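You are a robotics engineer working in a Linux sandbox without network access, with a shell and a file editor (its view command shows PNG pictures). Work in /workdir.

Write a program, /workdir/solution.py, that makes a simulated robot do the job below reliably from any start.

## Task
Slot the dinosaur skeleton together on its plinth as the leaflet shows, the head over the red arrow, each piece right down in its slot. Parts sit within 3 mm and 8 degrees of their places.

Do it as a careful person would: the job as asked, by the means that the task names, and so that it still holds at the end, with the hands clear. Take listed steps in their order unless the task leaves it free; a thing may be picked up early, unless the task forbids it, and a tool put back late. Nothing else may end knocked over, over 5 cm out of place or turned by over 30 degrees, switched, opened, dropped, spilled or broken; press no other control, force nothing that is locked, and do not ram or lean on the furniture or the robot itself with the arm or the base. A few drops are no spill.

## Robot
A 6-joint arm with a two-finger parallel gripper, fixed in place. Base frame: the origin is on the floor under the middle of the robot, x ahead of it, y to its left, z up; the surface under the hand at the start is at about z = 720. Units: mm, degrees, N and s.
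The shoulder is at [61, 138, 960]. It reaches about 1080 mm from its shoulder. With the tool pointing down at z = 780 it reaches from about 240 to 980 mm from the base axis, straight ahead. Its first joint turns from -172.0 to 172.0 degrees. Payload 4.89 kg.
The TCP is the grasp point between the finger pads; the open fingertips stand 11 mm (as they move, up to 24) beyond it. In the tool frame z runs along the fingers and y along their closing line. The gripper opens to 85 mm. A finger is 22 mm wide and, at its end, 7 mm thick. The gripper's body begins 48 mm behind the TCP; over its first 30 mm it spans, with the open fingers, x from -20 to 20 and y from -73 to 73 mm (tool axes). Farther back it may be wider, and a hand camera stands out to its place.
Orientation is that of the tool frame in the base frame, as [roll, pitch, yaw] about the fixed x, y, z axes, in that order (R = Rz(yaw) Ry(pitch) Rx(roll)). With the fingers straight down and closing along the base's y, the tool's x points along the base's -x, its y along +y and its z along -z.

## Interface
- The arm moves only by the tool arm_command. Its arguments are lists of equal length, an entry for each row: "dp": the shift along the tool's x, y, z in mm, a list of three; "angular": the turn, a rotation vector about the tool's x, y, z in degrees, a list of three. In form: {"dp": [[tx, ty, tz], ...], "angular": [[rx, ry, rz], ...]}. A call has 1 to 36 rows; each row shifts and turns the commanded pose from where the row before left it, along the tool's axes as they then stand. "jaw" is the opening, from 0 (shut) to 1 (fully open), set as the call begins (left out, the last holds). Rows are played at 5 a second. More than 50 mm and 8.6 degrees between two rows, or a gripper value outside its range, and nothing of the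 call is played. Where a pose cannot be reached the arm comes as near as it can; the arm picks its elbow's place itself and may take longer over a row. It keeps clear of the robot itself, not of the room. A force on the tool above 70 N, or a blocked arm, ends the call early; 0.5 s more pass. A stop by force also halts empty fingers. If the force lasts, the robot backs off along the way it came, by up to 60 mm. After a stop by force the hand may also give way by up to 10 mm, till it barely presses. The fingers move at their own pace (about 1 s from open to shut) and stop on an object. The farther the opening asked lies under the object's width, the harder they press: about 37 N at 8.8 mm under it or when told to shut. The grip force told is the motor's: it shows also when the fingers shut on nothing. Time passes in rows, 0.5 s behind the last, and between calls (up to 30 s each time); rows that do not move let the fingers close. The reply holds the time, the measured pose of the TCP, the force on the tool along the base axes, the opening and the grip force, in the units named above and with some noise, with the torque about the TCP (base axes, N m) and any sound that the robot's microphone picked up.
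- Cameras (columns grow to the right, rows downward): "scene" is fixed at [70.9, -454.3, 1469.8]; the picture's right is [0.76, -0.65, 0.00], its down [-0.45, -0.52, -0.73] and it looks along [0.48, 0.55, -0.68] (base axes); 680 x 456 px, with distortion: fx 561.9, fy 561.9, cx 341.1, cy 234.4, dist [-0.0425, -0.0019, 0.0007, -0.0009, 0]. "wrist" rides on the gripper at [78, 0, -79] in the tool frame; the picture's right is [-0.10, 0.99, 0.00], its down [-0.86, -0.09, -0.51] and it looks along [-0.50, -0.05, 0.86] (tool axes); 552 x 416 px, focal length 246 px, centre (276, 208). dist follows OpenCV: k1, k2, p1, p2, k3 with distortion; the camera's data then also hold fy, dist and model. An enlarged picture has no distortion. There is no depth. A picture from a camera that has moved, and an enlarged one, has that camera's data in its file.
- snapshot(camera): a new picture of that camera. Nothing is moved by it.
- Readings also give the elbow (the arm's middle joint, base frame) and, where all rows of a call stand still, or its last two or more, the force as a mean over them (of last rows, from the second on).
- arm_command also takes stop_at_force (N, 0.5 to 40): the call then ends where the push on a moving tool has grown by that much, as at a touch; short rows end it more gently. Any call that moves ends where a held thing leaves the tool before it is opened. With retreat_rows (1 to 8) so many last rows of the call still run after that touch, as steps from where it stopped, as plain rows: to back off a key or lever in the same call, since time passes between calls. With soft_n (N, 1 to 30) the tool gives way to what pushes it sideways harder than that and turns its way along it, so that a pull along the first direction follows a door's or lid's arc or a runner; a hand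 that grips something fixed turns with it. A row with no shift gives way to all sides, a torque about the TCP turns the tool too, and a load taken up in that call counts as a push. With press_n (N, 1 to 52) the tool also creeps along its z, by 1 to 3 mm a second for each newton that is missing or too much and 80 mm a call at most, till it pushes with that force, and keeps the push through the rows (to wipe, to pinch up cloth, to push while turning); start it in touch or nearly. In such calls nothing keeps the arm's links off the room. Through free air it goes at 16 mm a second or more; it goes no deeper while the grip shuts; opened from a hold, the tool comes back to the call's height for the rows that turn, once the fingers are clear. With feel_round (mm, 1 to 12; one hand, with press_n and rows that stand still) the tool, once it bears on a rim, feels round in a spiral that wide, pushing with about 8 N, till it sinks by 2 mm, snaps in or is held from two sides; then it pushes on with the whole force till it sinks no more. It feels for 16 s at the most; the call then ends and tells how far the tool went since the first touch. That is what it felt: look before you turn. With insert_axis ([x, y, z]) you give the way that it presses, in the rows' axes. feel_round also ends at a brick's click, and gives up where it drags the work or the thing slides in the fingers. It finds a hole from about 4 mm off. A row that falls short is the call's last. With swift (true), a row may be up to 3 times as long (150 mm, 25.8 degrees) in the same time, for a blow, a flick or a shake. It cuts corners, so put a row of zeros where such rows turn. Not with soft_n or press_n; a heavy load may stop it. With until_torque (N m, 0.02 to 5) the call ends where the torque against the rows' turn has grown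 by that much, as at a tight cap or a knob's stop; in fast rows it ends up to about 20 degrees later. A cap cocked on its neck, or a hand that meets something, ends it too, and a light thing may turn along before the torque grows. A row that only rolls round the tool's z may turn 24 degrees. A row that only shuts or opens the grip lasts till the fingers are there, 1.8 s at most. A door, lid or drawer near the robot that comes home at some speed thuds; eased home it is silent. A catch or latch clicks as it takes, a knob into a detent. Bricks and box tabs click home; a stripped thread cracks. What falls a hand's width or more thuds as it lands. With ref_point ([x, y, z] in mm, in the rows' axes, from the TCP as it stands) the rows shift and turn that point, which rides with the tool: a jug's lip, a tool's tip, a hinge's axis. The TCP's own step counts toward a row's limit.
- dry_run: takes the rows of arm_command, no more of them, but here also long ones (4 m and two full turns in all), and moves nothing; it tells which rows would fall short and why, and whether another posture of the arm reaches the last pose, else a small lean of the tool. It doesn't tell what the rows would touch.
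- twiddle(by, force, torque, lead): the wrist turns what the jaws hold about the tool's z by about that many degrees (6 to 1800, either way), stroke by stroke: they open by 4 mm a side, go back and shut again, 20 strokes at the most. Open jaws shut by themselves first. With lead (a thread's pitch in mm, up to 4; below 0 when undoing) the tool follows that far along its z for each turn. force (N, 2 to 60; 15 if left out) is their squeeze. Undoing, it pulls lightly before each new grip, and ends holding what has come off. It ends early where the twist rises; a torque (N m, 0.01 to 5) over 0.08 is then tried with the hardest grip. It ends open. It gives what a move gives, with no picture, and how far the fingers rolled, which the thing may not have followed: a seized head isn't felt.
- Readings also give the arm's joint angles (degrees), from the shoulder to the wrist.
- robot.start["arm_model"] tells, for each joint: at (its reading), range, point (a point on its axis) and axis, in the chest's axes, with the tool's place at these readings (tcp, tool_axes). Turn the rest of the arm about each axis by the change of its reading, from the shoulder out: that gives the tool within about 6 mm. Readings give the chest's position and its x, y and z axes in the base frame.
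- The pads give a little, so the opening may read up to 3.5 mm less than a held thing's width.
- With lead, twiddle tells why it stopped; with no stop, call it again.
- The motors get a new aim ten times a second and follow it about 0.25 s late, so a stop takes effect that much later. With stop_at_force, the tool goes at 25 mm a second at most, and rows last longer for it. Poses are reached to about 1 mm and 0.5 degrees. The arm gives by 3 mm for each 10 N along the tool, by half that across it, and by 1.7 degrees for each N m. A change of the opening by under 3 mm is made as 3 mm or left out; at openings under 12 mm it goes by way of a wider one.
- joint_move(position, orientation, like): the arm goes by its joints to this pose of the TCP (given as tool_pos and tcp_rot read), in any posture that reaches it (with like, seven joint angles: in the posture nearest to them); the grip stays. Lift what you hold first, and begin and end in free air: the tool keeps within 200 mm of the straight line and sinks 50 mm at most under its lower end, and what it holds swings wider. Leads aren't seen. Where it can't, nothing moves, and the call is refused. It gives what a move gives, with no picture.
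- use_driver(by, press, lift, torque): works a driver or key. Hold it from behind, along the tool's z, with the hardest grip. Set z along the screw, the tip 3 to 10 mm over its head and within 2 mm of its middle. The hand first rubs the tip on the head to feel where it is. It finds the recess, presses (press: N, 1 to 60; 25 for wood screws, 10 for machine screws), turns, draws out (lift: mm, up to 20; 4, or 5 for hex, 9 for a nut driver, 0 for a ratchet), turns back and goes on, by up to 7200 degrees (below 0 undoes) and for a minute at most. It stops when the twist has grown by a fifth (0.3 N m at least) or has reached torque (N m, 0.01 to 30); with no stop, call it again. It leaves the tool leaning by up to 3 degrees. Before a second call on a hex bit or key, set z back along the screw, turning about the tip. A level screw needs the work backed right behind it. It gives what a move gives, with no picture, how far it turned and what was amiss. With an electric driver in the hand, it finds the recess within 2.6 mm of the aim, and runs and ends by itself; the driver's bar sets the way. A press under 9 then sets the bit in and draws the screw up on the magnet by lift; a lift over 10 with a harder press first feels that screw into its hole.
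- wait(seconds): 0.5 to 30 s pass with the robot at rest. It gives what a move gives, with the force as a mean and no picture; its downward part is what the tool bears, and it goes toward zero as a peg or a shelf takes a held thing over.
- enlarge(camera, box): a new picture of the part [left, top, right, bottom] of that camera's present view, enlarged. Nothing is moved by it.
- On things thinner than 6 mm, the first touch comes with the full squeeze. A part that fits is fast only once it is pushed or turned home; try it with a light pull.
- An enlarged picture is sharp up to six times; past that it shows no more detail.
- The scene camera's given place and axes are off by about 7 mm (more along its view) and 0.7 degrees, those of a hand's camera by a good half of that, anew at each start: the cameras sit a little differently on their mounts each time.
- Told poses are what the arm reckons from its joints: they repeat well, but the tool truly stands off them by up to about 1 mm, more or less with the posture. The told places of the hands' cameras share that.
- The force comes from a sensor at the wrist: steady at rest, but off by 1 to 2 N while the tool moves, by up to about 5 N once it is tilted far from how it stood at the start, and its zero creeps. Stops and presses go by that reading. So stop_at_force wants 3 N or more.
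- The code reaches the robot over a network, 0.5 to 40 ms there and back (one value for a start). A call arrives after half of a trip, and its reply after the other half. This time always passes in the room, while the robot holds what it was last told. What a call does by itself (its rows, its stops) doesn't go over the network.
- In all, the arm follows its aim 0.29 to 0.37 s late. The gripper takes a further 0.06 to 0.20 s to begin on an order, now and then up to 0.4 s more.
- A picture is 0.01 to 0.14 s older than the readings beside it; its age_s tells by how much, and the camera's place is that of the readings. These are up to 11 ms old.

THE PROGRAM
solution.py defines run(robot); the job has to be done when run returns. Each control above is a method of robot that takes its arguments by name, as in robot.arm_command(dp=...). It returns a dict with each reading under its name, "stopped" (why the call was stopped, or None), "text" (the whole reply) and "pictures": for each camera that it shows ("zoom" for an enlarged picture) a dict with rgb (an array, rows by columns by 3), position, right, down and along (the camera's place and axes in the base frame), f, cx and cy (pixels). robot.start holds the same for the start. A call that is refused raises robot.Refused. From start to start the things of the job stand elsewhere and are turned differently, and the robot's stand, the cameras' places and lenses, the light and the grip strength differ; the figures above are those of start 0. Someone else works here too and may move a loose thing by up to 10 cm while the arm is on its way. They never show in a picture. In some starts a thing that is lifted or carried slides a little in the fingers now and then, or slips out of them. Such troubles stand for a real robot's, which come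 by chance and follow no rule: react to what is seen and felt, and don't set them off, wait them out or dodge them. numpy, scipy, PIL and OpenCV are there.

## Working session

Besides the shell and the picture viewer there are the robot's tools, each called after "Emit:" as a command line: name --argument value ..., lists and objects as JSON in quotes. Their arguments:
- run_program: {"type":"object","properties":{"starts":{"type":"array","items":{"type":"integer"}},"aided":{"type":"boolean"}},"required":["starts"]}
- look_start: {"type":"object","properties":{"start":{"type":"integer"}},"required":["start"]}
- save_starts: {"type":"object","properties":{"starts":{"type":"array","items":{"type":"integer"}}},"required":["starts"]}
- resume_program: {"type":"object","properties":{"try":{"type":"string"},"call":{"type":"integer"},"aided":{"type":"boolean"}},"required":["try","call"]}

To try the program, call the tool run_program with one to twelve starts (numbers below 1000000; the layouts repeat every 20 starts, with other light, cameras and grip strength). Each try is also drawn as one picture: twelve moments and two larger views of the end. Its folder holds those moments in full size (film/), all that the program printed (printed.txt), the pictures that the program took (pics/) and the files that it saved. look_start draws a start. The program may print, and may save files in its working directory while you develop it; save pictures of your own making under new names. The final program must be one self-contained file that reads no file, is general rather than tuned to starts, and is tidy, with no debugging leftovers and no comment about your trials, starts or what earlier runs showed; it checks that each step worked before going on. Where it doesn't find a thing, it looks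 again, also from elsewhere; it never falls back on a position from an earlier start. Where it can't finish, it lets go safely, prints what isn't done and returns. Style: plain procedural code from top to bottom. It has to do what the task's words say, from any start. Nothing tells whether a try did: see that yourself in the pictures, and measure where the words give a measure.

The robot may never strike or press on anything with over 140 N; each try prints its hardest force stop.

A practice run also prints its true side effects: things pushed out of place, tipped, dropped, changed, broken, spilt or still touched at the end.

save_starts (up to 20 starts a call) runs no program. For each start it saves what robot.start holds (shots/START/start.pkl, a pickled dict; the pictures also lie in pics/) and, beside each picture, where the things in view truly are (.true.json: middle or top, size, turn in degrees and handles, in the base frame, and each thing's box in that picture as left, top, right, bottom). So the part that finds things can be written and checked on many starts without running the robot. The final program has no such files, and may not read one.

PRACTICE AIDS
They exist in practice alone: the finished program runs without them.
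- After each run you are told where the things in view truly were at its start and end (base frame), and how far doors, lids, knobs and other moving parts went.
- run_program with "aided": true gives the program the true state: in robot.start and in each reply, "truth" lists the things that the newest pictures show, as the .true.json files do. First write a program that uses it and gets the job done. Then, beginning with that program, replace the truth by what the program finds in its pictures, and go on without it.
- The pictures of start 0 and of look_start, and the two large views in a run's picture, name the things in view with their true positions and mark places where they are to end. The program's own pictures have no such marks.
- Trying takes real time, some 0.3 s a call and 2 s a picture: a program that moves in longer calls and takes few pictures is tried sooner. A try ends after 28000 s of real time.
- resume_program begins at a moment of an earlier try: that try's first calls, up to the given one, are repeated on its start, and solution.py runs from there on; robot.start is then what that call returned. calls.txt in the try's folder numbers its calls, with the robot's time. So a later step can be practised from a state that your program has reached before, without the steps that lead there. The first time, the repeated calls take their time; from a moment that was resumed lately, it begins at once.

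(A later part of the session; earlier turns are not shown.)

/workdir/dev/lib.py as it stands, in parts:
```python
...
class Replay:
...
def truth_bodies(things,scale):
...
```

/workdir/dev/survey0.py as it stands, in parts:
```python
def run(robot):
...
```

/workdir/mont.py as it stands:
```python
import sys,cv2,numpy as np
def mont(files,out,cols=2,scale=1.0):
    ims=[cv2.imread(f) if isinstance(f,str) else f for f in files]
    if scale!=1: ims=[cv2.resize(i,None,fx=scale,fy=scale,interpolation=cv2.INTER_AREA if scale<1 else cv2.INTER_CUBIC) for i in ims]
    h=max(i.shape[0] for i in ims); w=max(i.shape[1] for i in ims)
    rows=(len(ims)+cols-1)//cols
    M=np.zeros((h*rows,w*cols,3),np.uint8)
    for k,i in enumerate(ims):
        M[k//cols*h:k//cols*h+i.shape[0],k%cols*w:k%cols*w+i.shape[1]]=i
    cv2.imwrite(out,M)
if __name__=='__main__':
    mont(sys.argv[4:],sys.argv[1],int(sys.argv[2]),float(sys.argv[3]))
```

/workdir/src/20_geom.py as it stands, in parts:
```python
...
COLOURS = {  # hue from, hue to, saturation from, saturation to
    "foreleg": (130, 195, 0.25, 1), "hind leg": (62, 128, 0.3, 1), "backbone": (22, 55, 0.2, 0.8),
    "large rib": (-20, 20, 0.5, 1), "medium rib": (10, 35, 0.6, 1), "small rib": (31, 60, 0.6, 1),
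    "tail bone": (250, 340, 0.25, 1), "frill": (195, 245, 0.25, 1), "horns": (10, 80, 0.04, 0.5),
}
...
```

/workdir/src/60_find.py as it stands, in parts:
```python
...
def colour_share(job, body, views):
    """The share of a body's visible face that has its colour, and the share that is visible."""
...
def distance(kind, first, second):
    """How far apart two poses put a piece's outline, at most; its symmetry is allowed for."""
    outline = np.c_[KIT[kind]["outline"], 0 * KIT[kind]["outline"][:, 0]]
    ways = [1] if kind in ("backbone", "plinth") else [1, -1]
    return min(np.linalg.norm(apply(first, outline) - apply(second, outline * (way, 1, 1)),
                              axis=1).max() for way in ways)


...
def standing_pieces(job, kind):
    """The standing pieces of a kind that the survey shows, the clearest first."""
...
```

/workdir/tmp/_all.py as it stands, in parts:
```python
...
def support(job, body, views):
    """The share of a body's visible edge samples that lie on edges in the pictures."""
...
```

```bash
cd /workdir && cat src/40_robot.py src/50_calib.py src/60_find.py src/90_run.py
```

```text
# ---------------------------------------------------------------- the robot

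def tool_pose(job):
    reading = job["reading"]
    axes = Rotation.from_euler("xyz", reading["tcp_rot"], degrees=True).as_matrix()
    return pose(axes, reading["tool_pos"])


def tool_yaw(tool):
    """The heading of a tool pose, whatever its lean."""
    axes = tool[:3, :3] * (-1, 1, -1)
    return np.degrees(np.arctan2(axes[1, 0] - axes[0, 1], axes[0, 0] + axes[1, 1]))


def path_between(start, end, step):
    """Poses from start to end, eased at both ends. The wrist never turns through the back."""
    yaws = tool_yaw(start), tool_yaw(end)
    first, last = (turn(-yaw * Z) @ pose(tool[:3, :3]) for yaw, tool in zip(yaws, (start, end)))
    lean, run = turn_of(inverse(first) @ last), end[:3, 3] - start[:3, 3]
    angle = abs(yaws[1] - yaws[0]) + np.linalg.norm(lean)
    count = max(int(np.ceil(max(np.linalg.norm(run) / step, angle / 8))), 1)
    paces = [1] * count if count < 2 or step < 10 else [0.4] + [1] * (count - 1) + [0.45, 0.15]
    return [shift(*(start[:3, 3] + share * run)) @ turn((yaws[0] + share * (yaws[1] - yaws[0])) * Z)
            @ first @ turn(share * lean) for share in np.cumsum(paces) / count]


def move(job, *targets, step=40, settle=1, **options):
    """Moves the tool through the target poses; False if a force or a lost load stopped it."""
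    poses = [tool_pose(job)]
    for target in targets:
        poses += path_between(poses[-1], target, step)
    poses += poses[-1:] * settle
    rows = [inverse(before) @ after for before, after in zip(poses, poses[1:])]
    for first in range(0, len(rows), 36):
        part = rows[first:first + 36]
        job["reading"] = job["robot"].arm_command(
            dp=[row[:3, 3].tolist() for row in part],
            angular=[turn_of(row).tolist() for row in part], **options)
        if job["reading"]["stopped"]:
            return False
    return True


def move_by(job, vector, **options):
    return move(job, shift(*vector) @ tool_pose(job), **options)


def travel(job, target, load=0.0, **options):
    """Goes to a pose up, across and down, with the fingers and their load clear of the skeleton."""
    here = tool_pose(job)
    height = work_frame(job)[2, 3] + SKELETON_HEIGHT * job["scale"] + 40 + load
    if np.linalg.norm((target - here)[:2, 3]) < 3:
        return move(job, target, **options)
    corners = [shift(0, 0, height - end[2, 3]) @ end for end in (here, target)
               if end[2, 3] < height - 1]
    return move(job, *corners, target, **options)


def set_jaws(job, opening):
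    move(job, settle=2, jaw=opening / 85)


def look(job, camera, points=None, margin=15, most=6.0):
    """A new view, enlarged on the given points; None if they are not in the camera's field."""
    robot, tool, mount = job["robot"], tool_pose(job), job["mounts"][camera]
    whole = robot.start["pictures"][camera]
    size = np.array(whole["rgb"].shape[1::-1])
    if points is None:
        picture = dict(robot.snapshot(camera=camera)["pictures"][camera])
        if picture.get("dist") is not None:
            f, cx, cy = picture["f"], picture["cx"], picture["cy"]
            matrix = np.array([[f, 0, cx], [0, f, cy], [0, 0, 1]])
            picture["rgb"] = cv2.undistort(picture["rgb"], matrix, np.array(picture["dist"]))
    else:
        told = tool @ job["hand camera"] if camera == "wrist" else told_pose(whole)
        lens = {"told": told, "mount": mount, "f": whole["f"], "centre": (whole["cx"], whole["cy"])}
        pixels, depth = project(lens, points)
        border = margin * whole["f"] / depth.mean()
        low, high = np.clip([pixels.min(0) - border, pixels.max(0) + border], 0, size)
        if (high - low).min() < 8:
            return None
        span = size * np.clip(((high - low) / size).max(), 1 / most, 0.95)
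        corner = np.clip((low + high - span) / 2, 0, size - span)
        box = [int(value) for value in (*corner, *(corner + span))]
        picture = robot.enlarge(camera=camera, box=box)["pictures"]["zoom"]
    return make_view(picture, mount, tool, job["reading"]["opening"])


def corners_of(job, body):
    """The corners of a body's outline in the base frame."""
    outline = KIT[body["kind"]]["outline"]
    return apply(placing_of(job, body, {"tool": tool_pose(job)}), np.c_[outline, 0 * outline[:, 0]])


# ---------------------------------------------------------------- the plinth and the cameras

def plinth_guesses(view, top):
    """Likely poses of the plinth, from matching its pattern in the view as seen from above."""
    cell, corner = 4.0, np.array([50.0, -850.0])
    columns, rows = np.meshgrid(np.arange(290), np.arange(425))
    ground = np.dstack([corner[0] + cell * columns, corner[1] + cell * rows, 0 * rows + top])
    pixels = project(view, ground)[0]
    red, green, blue = np.log(read_pixels(view["rgb"], pixels) + 20).transpose(2, 0, 1)
    plan = np.dstack([green, 2 * (red - green), 2 * (green - blue)])
    plan[~in_picture(view, pixels)] = plan.mean((0, 1))
    offsets = np.dstack([*np.meshgrid(*[np.arange(-42, 43) * cell] * 2), np.zeros((85, 85))])
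    found = []
    for yaw in range(0, 360, 4):
        x, y, _ = apply(turn(-yaw * Z), offsets).transpose(2, 0, 1)
        beyond = np.maximum(abs(x) - PLINTH_SIZE[0] / 2, abs(y) - PLINTH_SIZE[1] / 2)
        pattern = np.where(beyond[..., None] < 0, (0.8, 0.2, 0.7), 0.0)
        for place, width, length in PLINTH_SLOTS:
            pattern[(abs(x - place) < width * 0.6) & (abs(y) < length / 2)] = (-0.2, 0.2, 0.5)
        pattern[(x > ARROW[0][0]) & (1.5 * abs(y) < ARROW[1][0] - x)] = (0.0, 1.8, 0.3)
        pattern = (pattern - pattern[beyond < 20].mean(0)) * (beyond < 20)[..., None]
        scores = cv2.matchTemplate(plan, pattern.astype(np.float32), cv2.TM_CCOEFF_NORMED)
        _, score, _, at = cv2.minMaxLoc(scores)
        middle = corner + cell * (np.array(at) + 42)
        found.append((score, shift(*middle, top - PLINTH_SIZE[2] / 2) @ turn(yaw * Z)))
    peaks = [found[k] for k in range(len(found))
             if found[k][0] >= max(found[(k + n) % len(found)][0] for n in range(-4, 5))]
    return [guess for _, guess in sorted(peaks, key=lambda peak: -peak[0])[:4]]


def plinth_colour(job, plinth, view, points):
    """The median colour at some points of the plinth's top."""
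    points = np.c_[points, np.full(len(points), PLINTH_SIZE[2] / 2)]
    pixels = project(view, apply(placing_of(job, plinth, view), points))[0]
    return np.median(look_up(view["rgb"], pixels), 0)


def fit_plinth(job, guess, view, span):
    """The plinth as one view alone places it, or None if it does not show there."""
    plinth = {"kind": "plinth", "pose": guess}
    align(job, plinth, [view], [span, span, span, 0, 0, 4], count=5000)
    refine(job, [plinth], [view], [free(plinth, [30, 30, 30, 1, 1, 3])], (8, 6, 4, 3, 2, 2))
    return plinth if support(job, plinth, [view]) > 0.6 else None


def spot_plinth(job, camera, top):
    """Looks for the plinth, with its red arrow, anywhere in a camera's field.

    One view cannot tell size from distance, so the plinth is taken to be at the height top.
    """
    whole = look(job, camera)
    for guess in plinth_guesses(whole, top):
        view = look(job, camera, corners_of(job, {"kind": "plinth", "pose": guess}), margin=50)
        plinth = view and fit_plinth(job, guess, view, 25)
        if plinth:
            arrow = np.mean(ARROW, 0) + 0.3 * (ARROW - np.mean(ARROW, 0))
            here, there = (plinth_colour(job, plinth, view, way * arrow) + 5 for way in (1, -1))
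            if here[0] / here[1] > 1.25 * there[0] / there[1]:
                eye, middle = camera_pose(view)[:3, 3], plinth["pose"][:3, 3]
                ratio = (eye[2] - top + PLINTH_SIZE[2] / 2) / (eye[2] - middle[2])
                plinth["pose"][:3, 3] = eye + ratio * (middle - eye)
                job["scale"] *= ratio
                return plinth
    return None


def find_plinth(job):
    """Finds the plinth with either camera, moving the arm about if it does not show."""
    for bearing in (None, 0, 35, -35, 65, -65):
        if bearing is not None:
            move(job, turn(bearing * Z) @ pointing_down((520, 0, PLINTH_TOP_GUESS + 340), 0))
        for camera in ("scene", "wrist"):
            plinth = spot_plinth(job, camera, PLINTH_TOP_GUESS)
            if plinth:
                return plinth
    return None


def work_frame(job):
    """A frame on the board under the plinth: x across it, away from the robot, and z up."""
    plinth = job["plinth"]["pose"]
    across = plinth[:3, 1] * np.sign(plinth[:2, 1] @ plinth[:2, 3])
    foot = plinth[:3, 3] - job["scale"] * PLINTH_SIZE[2] / 2 * Z
    return shift(*foot) @ turn(heading(across) * Z)


def plinth_matches(job, views, span):
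    """The plinth's edges in each view that shows it, wherever the camera's error puts them."""
    plinth = job["plinth"]
    fits = [(fit_plinth(job, plinth["pose"], view, span), view) for view in views if view]
    return [dict(match_edges(job, fit, view, 2), body=plinth) for fit, view in fits if fit]


def calibrate_hand_camera(job):
    """Finds the hand camera's mounting error, the plinth's pose and the kit's size together."""
    plinth, mount, work = job["plinth"], job["mounts"]["wrist"], work_frame(job)
    stations = [((0, 0, 240), 0, (0, 0)), ((0, 25, 175), 75, (0, 0)), ((0, 0, 190), 20, (20, 0)),
                ((25, 0, 190), 0, (0, 18)), ((-50, 0, 180), 0, (0, -18)),
                ((0, 0, 190), -20, (-20, 0)), ((0, -25, 175), -75, (0, 0)),
                ((0, 0, 150), 0, (0, 0))]
    views = []
    for position, yaw, lean in stations:
        move(job, work @ pointing_down(position, yaw) @ turn([*lean, 0]), settle=2)
        views.append(look(job, "wrist", corners_of(job, plinth), margin=30))
    matches = plinth_matches(job, views, 35)
    if len(matches) < 6:
        return False
    plinth["pose"] = shift(*plinth["pose"][:3, 3]) @ turn(heading(plinth["pose"][:3, 0]) * Z)
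    freedoms = [free(plinth, [50, 50, 50, 0.05, 0.05, 10]), free(mount, [8, 8, 8, 1, 1, 1])]
    for softness in (60, 15, 4):
        solve(job, matches, [dict(f, spread=f["spread"] * softness ** 0.5) for f in freedoms],
              softness, fit_scale=True)
    views = [match["view"] for match in matches]
    refine(job, [plinth], views, freedoms, fit_scale=True)
    return support(job, plinth, views) > 0.75


def calibrate_scene_camera(job, views):
    """Corrects the scene camera's pose so that it sees the plinth where the hand camera does."""
    plinth, mount = job["plinth"], job["mounts"]["scene"]
    matches = plinth_matches(job, views, 35)
    if not matches:
        return False
    freedoms = [free(mount, [10, 10, 15, 1, 1, 1])]
    for softness in (60, 15, 4):
        solve(job, matches, freedoms, softness)
    views = [match["view"] for match in matches]
    refine(job, [plinth], views, freedoms)
    return support(job, plinth, views) > 0.55


# ---------------------------------------------------------------- finding loose pieces

def colour_mask(view, kind):
    """Where a view has the colour of a kind of piece."""
    if "hsv" not in view:
        view["hsv"] = cv2.cvtColor(cv2.GaussianBlur(view["rgb"], (0, 0), 0.8) / 255,
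                                   cv2.COLOR_RGB2HSV)
    hue, saturation, _ = view["hsv"].transpose(2, 0, 1)
    hue_from, hue_to, palest, deepest = COLOURS[kind]
    return ((hue - hue_from) % 360 <= hue_to - hue_from) & (palest <= saturation) & (
        saturation <= deepest)


def colour_share(job, body, views):
    """The share of a body's visible face that has its colour, and the share that is visible."""
    shape, hits, counts = KIT[body["kind"]], 0, []
    for view in views:
        placing = placing_of(job, body, view)
        side = np.sign(apply(np.linalg.inv(placing), camera_pose(view)[:3, 3])[2])
        points = apply(placing, shape["face"] + side * (shape["half"] + 0.1) * Z)
        points = points[unhidden(job, body, view, points)]
        hits += look_up(colour_mask(view, body["kind"]), project(view, points)[0]).sum()
        counts.append(len(points))
    return hits / max(sum(counts), 1), max(counts) / len(shape["face"])


def survey(job):
    """Pictures the whole board and notes, for a grid of points, what the views agree on there."""
    work, views, plinth_views = work_frame(job), [], []
    stations = np.array([-300, -150, 0, 150, 300])
    if apply(inverse(work), tool_pose(job)[:3, 3])[1] > 0:
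        stations = -stations
    for along in stations:
        travel(job, work @ pointing_down((-20 if abs(along) == 150 else 20, along, 225), 0),
               settle=2, jaw=1)
        views.append(look(job, "wrist"))
        if abs(along) == 300:
            far_half = [(x, y, z) for x in (-140, 160) for y in (0, -1.3 * along) for z in (0, 90)]
            views.append(look(job, "scene", apply(work, far_half)))
            plinth_views.append(look(job, "scene", corners_of(job, job["plinth"]), margin=40))
    job["scene usable"] = job.get("scene usable") or calibrate_scene_camera(job, plinth_views)
    views = [view for view in views
             if view and (job["scene usable"] or view["mount"] is job["mounts"]["wrist"])]
    grid = work @ shift(*GRID_CORNER)
    seen, edges = np.full(GRID_SIZE, 0.3, np.float32), np.zeros(GRID_SIZE, np.float32)
    colours = {kind: np.zeros(GRID_SIZE, np.uint8) for kind in COLOURS}
    layer = GRID_CELL * np.indices((*GRID_SIZE[:2], 1)).reshape(3, -1).T
    for view in views:
        distances = edge_distances(view).astype(np.float32).min(2)
        masks = sum(colour_mask(view, kind).astype(int) << n for n, kind in enumerate(COLOURS))
        open_field = clear_of_hand(view)
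        for level in range(GRID_SIZE[2]):
            points = apply(grid, layer + level * GRID_CELL * Z).reshape(*GRID_SIZE[:2], 3)
            pixels, depth = project(view, points)
            shows = in_picture(view, pixels) & look_up(open_field, pixels / 8)
            gap = look_up(distances, pixels) * depth / view["f"]
            bits = look_up(masks, pixels) * shows
            seen[..., level] += shows
            edges[..., level] += shows * np.clip(1.3 - gap / 3.5, 0, 1)
            for n, kind in enumerate(COLOURS):
                colours[kind][..., level] += bits >> n & 1 > 0
    job["survey"] = {"views": views, "grid": grid, "edges": edges / seen,
                     "colours": {kind: count / seen for kind, count in colours.items()}}


def clear_of_hand(view):
    """A mask, at an eighth of the view's size, of what the gripper leaves free."""
    rows, columns = np.indices(np.array(view["rgb"].shape[:2]) // 8 + 1)
    rays = (8 * np.c_[columns.ravel(), rows.ravel()] - view["centre"]) / view["f"]
    points = apply(camera_pose(view), 3000 * np.c_[rays, np.ones(len(rays))])
    eye = camera_pose(view)[:3, 3]
    hidden = [hidden_by(shape, placing, points, eye) for shape, placing in view["hand"]]
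    return ~np.any(hidden, 0).reshape(rows.shape)


def piece_guesses(job, kind, posture, count):
    """The likeliest poses, by the survey, of a piece that rests on the board in this posture."""
    shape, found = KIT[kind], job["survey"]
    pad = int(230 / GRID_CELL)
    colour, edges = (np.pad(volume, ((pad, pad), (pad, pad), (0, 0))).transpose(2, 0, 1).copy()
                     for volume in (found["colours"][kind], found["edges"]))
    rim = shape["edges"][np.random.default_rng(0).permutation(len(shape["edges"]))[:90]]
    face = shape["face"][:50]
    around = np.vstack([face[:20] + 13 * Z, face[20:40] - 13 * Z, rim[:30, 0] + 7 * rim[:30, 3]])

    def mean_at(volume, placing, points):
        cells = np.round(apply(placing, points * job["scale"]) / GRID_CELL).astype(int)
        cells = cells[(cells[:, 2] >= 0) & (cells[:, 2] < GRID_SIZE[2])]
        return sum(volume[z, pad + x:pad + x + GRID_SIZE[0], pad + y:pad + y + GRID_SIZE[1]]
                   for x, y, z in cells) / len(cells)

    symmetric = kind != "backbone" and posture[2, 1] > 0.9
    yaws = np.arange(0, 180 if symmetric else 360, 1.0 if kind == "backbone" else 6.0)
    guesses = []
    for yaw in yaws:
        placing = turn(yaw * Z) @ posture
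        scores = (mean_at(edges, placing, rim[:, 0]) + 0.7 * mean_at(colour, placing, face)
                  - 0.5 * mean_at(colour, placing, around))
        peaks = np.argwhere(scores >= cv2.dilate(scores, np.ones((7, 7))))
        for x, y in peaks[np.argsort(-scores[tuple(peaks.T)])[:count]]:
            place = found["grid"] @ shift(x * GRID_CELL, y * GRID_CELL, 0)
            guesses.append((scores[x, y], place @ placing))
    distinct = []
    for _, guess in sorted(guesses, key=lambda entry: -entry[0]):
        if len(distinct) < count and all(distance(kind, guess, other) > 14 for other in distinct):
            distinct.append(guess)
    return distinct


def distance(kind, first, second):
    """How far apart two poses put a piece's outline, at most; its symmetry is allowed for."""
    outline = np.c_[KIT[kind]["outline"], 0 * KIT[kind]["outline"][:, 0]]
    ways = [1] if kind in ("backbone", "plinth") else [1, -1]
    return min(np.linalg.norm(apply(first, outline) - apply(second, outline * (way, 1, 1)),
                              axis=1).max() for way in ways)


def standing(job, kind):
    """The posture of a piece that stands on its edge, on the board or in a rack."""
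    return shift(0, 0, 2 - KIT[kind]["low"][1] * job["scale"]) @ turn(90 * X)


def fit_standing(job, piece, views, span):
    """Fits a standing piece near its last pose, and says how well it shows there."""
    long = piece["kind"] == "backbone"
    piece["hidden below"] = work_frame(job)[2, 3] + (0 if long else RACK_HEIGHT * job["scale"])
    align(job, piece, views, [span, 2.5, span, 0, 1.5 if long else 8, 0])
    refine(job, [piece], views, [free(piece, [5, 2, 5, 1, 5, 0.7])])
    return min(support(job, piece, views), colour_share(job, piece, views)[0])


def standing_pieces(job, kind):
    """The standing pieces of a kind that the survey shows, the clearest first."""
    found = []
    for guess in piece_guesses(job, kind, standing(job, kind), 8):
        piece = {"kind": kind, "pose": guess}
        piece["merit"] = fit_standing(job, piece, job["survey"]["views"], 7)
        if piece["merit"] > 0.0:
            found.append(piece)
    return found


def new_job(robot):
    job = {"robot": robot, "reading": robot.start, "scale": 1.0, "bodies": [],
           "mounts": {"wrist": {"pose": pose()}, "scene": {"pose": pose()}}}
    job["hand camera"] = inverse(tool_pose(job)) @ told_pose(robot.start["pictures"]["wrist"])
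    return job
```

```bash
cd /workdir && cat dev/rec.py dev/lib.py dev/survey0.py
```

```text
# ---- dev recorder
import pickle as _pk, time as _tm, traceback as _tb
np.set_printoptions(precision=2,suppress=True,linewidth=200)
def six(T): return np.r_[T[:3,3],turn_of(T)]
def _pack(r):
    r=dict(r); r['pictures']={k:dict(p,rgb=cv2.imencode('.png',p['rgb'],[cv2.IMWRITE_PNG_COMPRESSION,1])[1]) for k,p in r.get('pictures',{}).items()}; return r
class _Rec:
    def __init__(s,robot):
        s._r=robot; s.start=robot.start; s.Refused=robot.Refused; s.f=open('rec.pkl','wb'); _pk.dump(('start',{},_pack(robot.start)),s.f); s.n=0
    def __getattr__(s,name):
        def call(**kw):
            r=getattr(s._r,name)(**kw); s.n+=1; _pk.dump((name,kw,_pack(r)),s.f); s.f.flush(); return r
        return call
_run=run
def run(robot):
    t=_tm.process_time()
    try: _run(_Rec(robot))
    except Exception: print(_tb.format_exc())
    print('cpu',round(_tm.process_time()-t))
import glob,sys,pickle,json,time
sys.path.insert(0,'/workdir')
from mont import mont
_src=''.join(open(f).read() for f in sorted(glob.glob('/workdir/src/*.py')))
open('/workdir/tmp/_all.py','w').write(_src)
exec(compile(_src,'/workdir/tmp/_all.py','exec'))
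np.set_printoptions(precision=2,suppress=True,linewidth=200)
NAMES={'hind leg piece':'hind leg','foreleg piece':'foreleg','neck frill':'frill','horn piece':'horns','dinosaur plinth':'plinth'}
def draw(job,view,bodies,up=1,gamma=0.7):
    im=(255*(view['rgb'][:,:,::-1]/255.)**gamma).astype(np.uint8).copy()
    if up!=1: im=cv2.resize(im,None,fx=up,fy=up,interpolation=cv2.INTER_CUBIC)
    for b in bodies:
        px=visible_edges(job,b,view)[1]; off=match_edges(job,b,view,2)['offsets']
        for p,o in zip(px,off):
            cv2.circle(im,tuple((((p+.5)*up-.5)*16).astype(int).tolist()),12,(0,255,0) if abs(o)<1 else (255,0,255),-1,cv2.LINE_AA,4)
    return im
def six(T): return np.r_[T[:3,3],turn_of(T)]
def upright(p,yaw): return shift(*p)@turn(yaw*Z)@turn(90*X)
def load_rec(d):
    out=[]; f=open(f'/workdir/runs/{d}/rec.pkl','rb')
    while True:
        try: out.append(pickle.load(f))
        except EOFError: return out
def unpack(r):
    r=dict(r); r['pictures']={k:dict(p,rgb=cv2.imdecode(p['rgb'],1)) for k,p in r.get('pictures',{}).items()}; return r
class EndOfRec(Exception): pass
class Replay:
    Refused=KeyError
    def __init__(s,d,upto=None):
        s.rec=load_rec(d); s.start=unpack(s.rec[0][2]); s.n=0; s.upto=upto or len(s.rec)-1
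    def __getattr__(s,name):
        def call(**kw):
            s.n+=1
            if s.n>s.upto: raise EndOfRec
            if s.rec[s.n][0]!=name: print('DIVERGED at',s.n,name,s.rec[s.n][0]); raise EndOfRec
            return unpack(s.rec[s.n][2])
        return call
def truth_bodies(things,scale):
    out=[]
    for o in things:
        k=NAMES.get(o['name'],o['name'])
        if k not in KIT: continue
        if k=='plinth': T=shift(*o['centre'])@turn(o['yaw']*Z)
        else:
            mid=(KIT[k]['low']+KIT[k]['high'])/2*scale
            T=upright(o['centre'],o['yaw']+(0 if k=='backbone' else -90))@shift(-mid[0],-mid[1],0)
        out.append({'kind':k,'pose':T})
    return out
def run(robot):
    job=new_job(robot)
    job['plinth']=find_plinth(job); p0=six(job['plinth']['pose']); n=robot.n
    ok=calibrate_hand_camera(job)
    survey(job); work=work_frame(job)
    look(job,'scene',apply(work,[[190,-180,0],[190,260,0],[380,-180,270],[380,260,270]]))
    print(n,ok,job['scene usable'],p0,six(job['plinth']['pose']),round(job['scale'],4),six(job['mounts']['wrist']['pose']),six(job['mounts']['scene']['pose']))
    return job
```

```bash
cd /workdir && nproc && free -g && ls shots/5 shots/5/pics && python3 -c "
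import json
d=json.load(open('shots/5/pics/000_scene.true.json'))
print(type(d)); print(json.dumps(d)[:2500])
" ; cat mont.py; ls runs/009_start5 runs/009_start5/pics | head -50
```

```text
2
               total        used        free      shared  buff/cache   available
Mem:               3           0           3           0           0           3
Swap:              0           0           0
shots/5:
pics
start.pkl

shots/5/pics:
000_scene.json
000_scene.png
000_scene.true.json
000_wrist.json
000_wrist.png
000_wrist.true.json
<class 'dict'>
{"time_s": 0.0, "things": [{"name": "hind leg piece", "centre": [564.0, 99.0, 782.0], "size": [6.0, 97.0, 109.0], "yaw": 87.0, "tilt": 0, "foot_top_z": [727.0, 837.0], "box": [219, 275, 256, 318]}, {"name": "foreleg piece", "centre": [541.0, -311.0, 782.0], "size": [6.0, 79.0, 109.0], "yaw": 87.0, "tilt": 0, "foot_top_z": [727.0, 837.0], "box": [347, 161, 374, 200]}, {"name": "backbone", "centre": [713.0, -65.0, 758.0], "size": [417.0, 6.0, 66.0], "yaw": 98.0, "tilt": 0, "foot_top_z": [724.0, 791.0], "box": [186, 163, 288, 290]}, {"name": "small rib", "centre": [570.0, 200.0, 762.0], "size": [6.0, 64.0, 69.0], "yaw": 87.0, "tilt": 0, "foot_top_z": [727.0, 797.0], "box": [194, 323, 217, 347]}, {"name": "medium rib", "centre": [538.0, -379.0, 768.0], "size": [6.0, 79.0, 81.0], "yaw": 87.0, "tilt": 0, "foot_top_z": [727.0, 809.0], "box": [364, 155, 390, 184]}, {"name": "large rib", "centre": [568.0, 166.0, 773.0], "size": [6.0, 92.0, 92.0], "yaw": 87.0, "tilt": 0, "foot_top_z": [727.0, 820.0], "box": [200, 307, 233, 341]}, {"name": "large rib", "centre": [511.0, -450.0, 772.0], "size": [6.0, 92.0, 92.0], "yaw": 93.0, "tilt": 2, "foot_top_z": [724.0, 820.0], "box": [385, 141, 417, 174]}, {"name": "medium rib", "centre": [574.0, 267.0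, 768.0], "size": [6.0, 79.0, 81.0], "yaw": 87.0, "tilt": 0, "foot_top_z": [727.0, 809.0], "box": [166, 343, 196, 373]}, {"name": "small rib", "centre": [543.0, -278.0, 762.0], "size": [6.0, 64.0, 69.0], "yaw": 87.0, "tilt": 0, "foot_top_z": [727.0, 797.0], "box": [340, 184, 362, 208]}, {"name": "tail bone", "centre": [566.0, 133.0, 748.0], "size": [6.0, 40.0, 41.0], "yaw": 87.0, "tilt": 0, "foot_top_z": [727.0, 768.0], "box": [220, 306, 235, 320]}, {"name": "tail bone", "centre": [572.0, 234.0, 748.0], "size": [6.0, 40.0, 41.0], "yaw": 87.0, "tilt": 0, "foot_top_z": [727.0, 768.0], "box": [185, 339, 200, 354]}, {"name": "tail bone", "centre": [536.0, -413.0, 748.0], "size": [6.0, 40.0, 41.0], "yaw": 87.0, "tilt": 0, "foot_top_z": [727.0, 768.0], "box": [382, 158, 392, 171]}, {"name": "neck frill", "centre": [676.0, -394.0, 763.0], "size": [6.0, 91.0, 71.0], "yaw": 87.0, "tilt": 0, "foot_top_z": [727.0, 799.0], "box": [329, 126, 351, 152]}, {"name": "horn piece", "centre": [538.0, -345.0, 755.0], "size": [6.0, 53.0, 55.0], "yaw": 87.0, "tilt": 1, "foot_top_z": [727.0, 783.0], "box": [361, 166, 379, 185]}, {"name": "dinosaur plinth", "centre": [603.0, -92.0, 734.0], "size": [268.0, 124.0, 20.0], "yaw": -93.0, "tilt": 0, "foot_top_z"
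import sys,cv2,numpy as np
def mont(files,out,cols=2,scale=1.0):
    ims=[cv2.imread(f) if isinstance(f,str) else f for f in files]
    if scale!=1: ims=[cv2.resize(i,None,fx=scale,fy=scale,interpolation=cv2.INTER_AREA if scale<1 else cv2.INTER_CUBIC) for i in ims]
    h=max(i.shape[0] for i in ims); w=max(i.shape[1] for i in ims)
    rows=(len(ims)+cols-1)//cols
    M=np.zeros((h*rows,w*cols,3),np.uint8)
    for k,i in enumerate(ims):
        M[k//cols*h:k//cols*h+i.shape[0],k%cols*w:k%cols*w+i.shape[1]]=i
    cv2.imwrite(out,M)
if __name__=='__main__':
    mont(sys.argv[4:],sys.argv[1],int(sys.argv[2]),float(sys.argv[3]))
runs/009_start5:
calls.txt
film
film.png
pics
printed.txt
rec.pkl
solution.py

runs/009_start5/pics:
000_scene.json
000_scene.png
000_wrist.json
000_wrist.png
001_scene.json
001_scene.png
002_zoom.json
002_zoom.png
004_zoom.json
004_zoom.png
007_zoom.json
007_zoom.png
009_zoom.json
009_zoom.png
012_zoom.json
012_zoom.png
014_zoom.json
014_zoom.png
017_zoom.json
017_zoom.png
019_zoom.json
019_zoom.png
022_zoom.json
022_zoom.png
025_wrist.json
025_wrist.png
026_zoom.json
026_zoom.png
027_zoom.json
027_zoom.png
029_wrist.json
029_wrist.png
031_wrist.json
031_wrist.png
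034_wrist.json
034_wrist.png
036_wrist.json
036_wrist.png
037_zoom.json
037_zoom.png
```

```bash
cd /workdir && cat > dev/t5.py <<'EOF'
exec(open('/workdir/dev/lib.py').read())
exec(open('/workdir/dev/survey0.py').read())
for s in map(int,sys.argv[1:]):
    r=Replay(f'009_start{s}')
    t=time.process_time(); job=run(r); print('start',s,'cpu',round(time.process_time()-t,1))
    things=json.load(open(f'shots/{s}/pics/000_scene.true.json'))['things']
    tb=truth_bodies(things,job['scale'])
    job['bodies']=[job['plinth']]
    for kind in COLOURS:
        t=time.process_time()
        ps=standing_pieces(job,kind)
        out=[]
        for p in ps:
            d=min([distance(kind,p['pose'],b['pose']) for b in tb if b['kind']==kind]+[999])
            out.append(f"{support(job,p,job['survey']['views']):.2f}/{colour_share(job,p,job['survey']['views'])[0]:.2f}:{d:.0f}")
        print(f"{kind:11s}",sum(b['kind']==kind for b in tb),' '.join(out),round(time.process_time()-t,1))
EOF
python3 dev/t5.py 5 8; python3 mont.py tmp/leaf.png 2 0.8 $(for s in 5 8 13 16; do ls runs/009_start$s/pics/*.png | tail -1; done)
```

```text
2 True True [601.55 -89.06 736.3    0.54   0.37 -93.63] [603.67 -92.45 734.82   0.    -0.12 -93.1 ] 1.0283 [ 0.72 -3.44 -5.66 -0.15  0.35 -0.08] [ 0.07  7.76 -6.02  0.48  0.03 -0.67]
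start 5 cpu 6.3
foreleg     1 0.66/0.55:2 0.49/0.52:6 0.41/0.48:7 0.27/0.22:38 4.6
hind leg    1 0.82/0.86:1 0.58/0.82:7 0.46/0.79:10 0.36/0.41:55 0.40/0.30:81 0.37/0.57:31 0.36/0.32:79 0.41/0.47:34 4.3
backbone    1 0.78/0.97:3 0.39/0.75:27 0.53/0.90:414 0.37/0.86:14 0.41/0.87:457 0.48/0.88:417 0.40/0.69:48 0.78/0.97:3 8.6
large rib   2 0.75/0.85:1 0.86/0.95:3 0.86/0.92:3 0.86/0.96:3 0.36/0.50:32 0.44/0.31:13 0.40/0.81:26 0.37/0.50:44 3.4
medium rib  2 0.82/0.97:2 0.51/0.53:97 0.55/0.60:107 0.52/0.80:10 0.50/0.68:106 0.48/0.60:107 0.42/0.46:133 0.40/0.47:142 3.5
small rib   2 0.73/0.61:2 0.70/0.74:1 0.69/0.74:1 0.53/0.53:15 0.43/0.45:8 0.38/0.22:40 0.50/0.40:8 0.40/0.25:42 3.4
tail bone   3 0.73/0.45:1 0.83/0.23:1 0.40/0.45:9 0.45/0.30:7 0.40/0.21:15 0.44/0.08:37 0.41/0.31:13 0.42/0.12:24 1.6
frill       1 0.88/0.95:2 0.52/0.95:9 0.35/0.69:23 0.50/0.70:14 0.35/0.73:31 0.41/0.71:19 3.6
horns       1 0.37/1.00:245 0.44/0.85:321 0.51/0.48:428 0.30/0.98:240 0.47/0.78:318 0.49/0.17:457 0.45/0.32:496 0.58/0.39:613 3.0
2 True True [691.87  -1.21 736.3    0.37  -0.12 -93.85] [687.63 -14.47 729.05   0.09  -0.08 -94.16] 1.021 [ 0.72  0.22  9.34  0.09  0.05 -0.3 ] [ 3.77 -2.57  7.37  0.03  0.36  0.09]
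start 8 cpu 6.4
foreleg     1 0.79/0.92:1 0.79/0.90:1 0.40/0.42:46 0.38/0.39:72 0.35/0.36:73 0.43/0.57:30 0.35/0.76:22 0.34/0.43:64 4.2
hind leg    1 0.76/0.89:1 0.45/0.83:11 0.34/0.19:91 0.44/0.68:9 0.33/0.25:77 0.39/0.32:43 0.37/0.40:41 0.31/0.25:92 4.2
backbone    1 0.75/1.00:1 0.52/0.98:414 0.75/1.00:1 0.44/0.97:23 0.44/0.96:418 0.52/0.97:10 0.46/0.98:422 0.39/1.00:336 7.4
large rib   2 0.79/0.96:1 0.74/0.88:2 0.74/0.87:2 0.53/0.81:13 0.56/0.83:13 0.38/0.64:27 0.36/0.39:51 0.39/0.48:40 3.5
medium rib  2 0.71/0.98:1 0.41/0.87:66 0.40/0.84:55 0.44/0.93:75 0.37/0.92:38 0.45/0.79:63 0.36/0.59:107 0.36/0.89:24 3.3
small rib   2 0.65/0.70:2 0.83/0.87:1 0.83/0.88:1 0.45/0.85:14 0.39/0.54:40 0.39/0.45:55 0.36/0.77:31 0.43/0.58:61 3.9
tail bone   3 0.73/0.51:2 0.66/0.58:1 0.69/0.40:1 0.43/0.47:11 0.45/0.39:28 0.35/0.17:18 0.44/0.35:29 0.42/0.40:12 1.6
frill       1 0.64/0.80:1 0.41/0.75:17 0.40/0.53:24 0.38/0.59:37 0.38/0.50:29 0.31/0.40:69 0.29/0.58:49 0.28/0.45:45 3.3
horns       1 0.65/0.54:1 0.52/0.96:169 0.54/0.83:166 0.46/0.91:483 0.46/1.00:159 0.59/1.00:186 0.28/1.00:237 0.45/0.47:324 2.6
```

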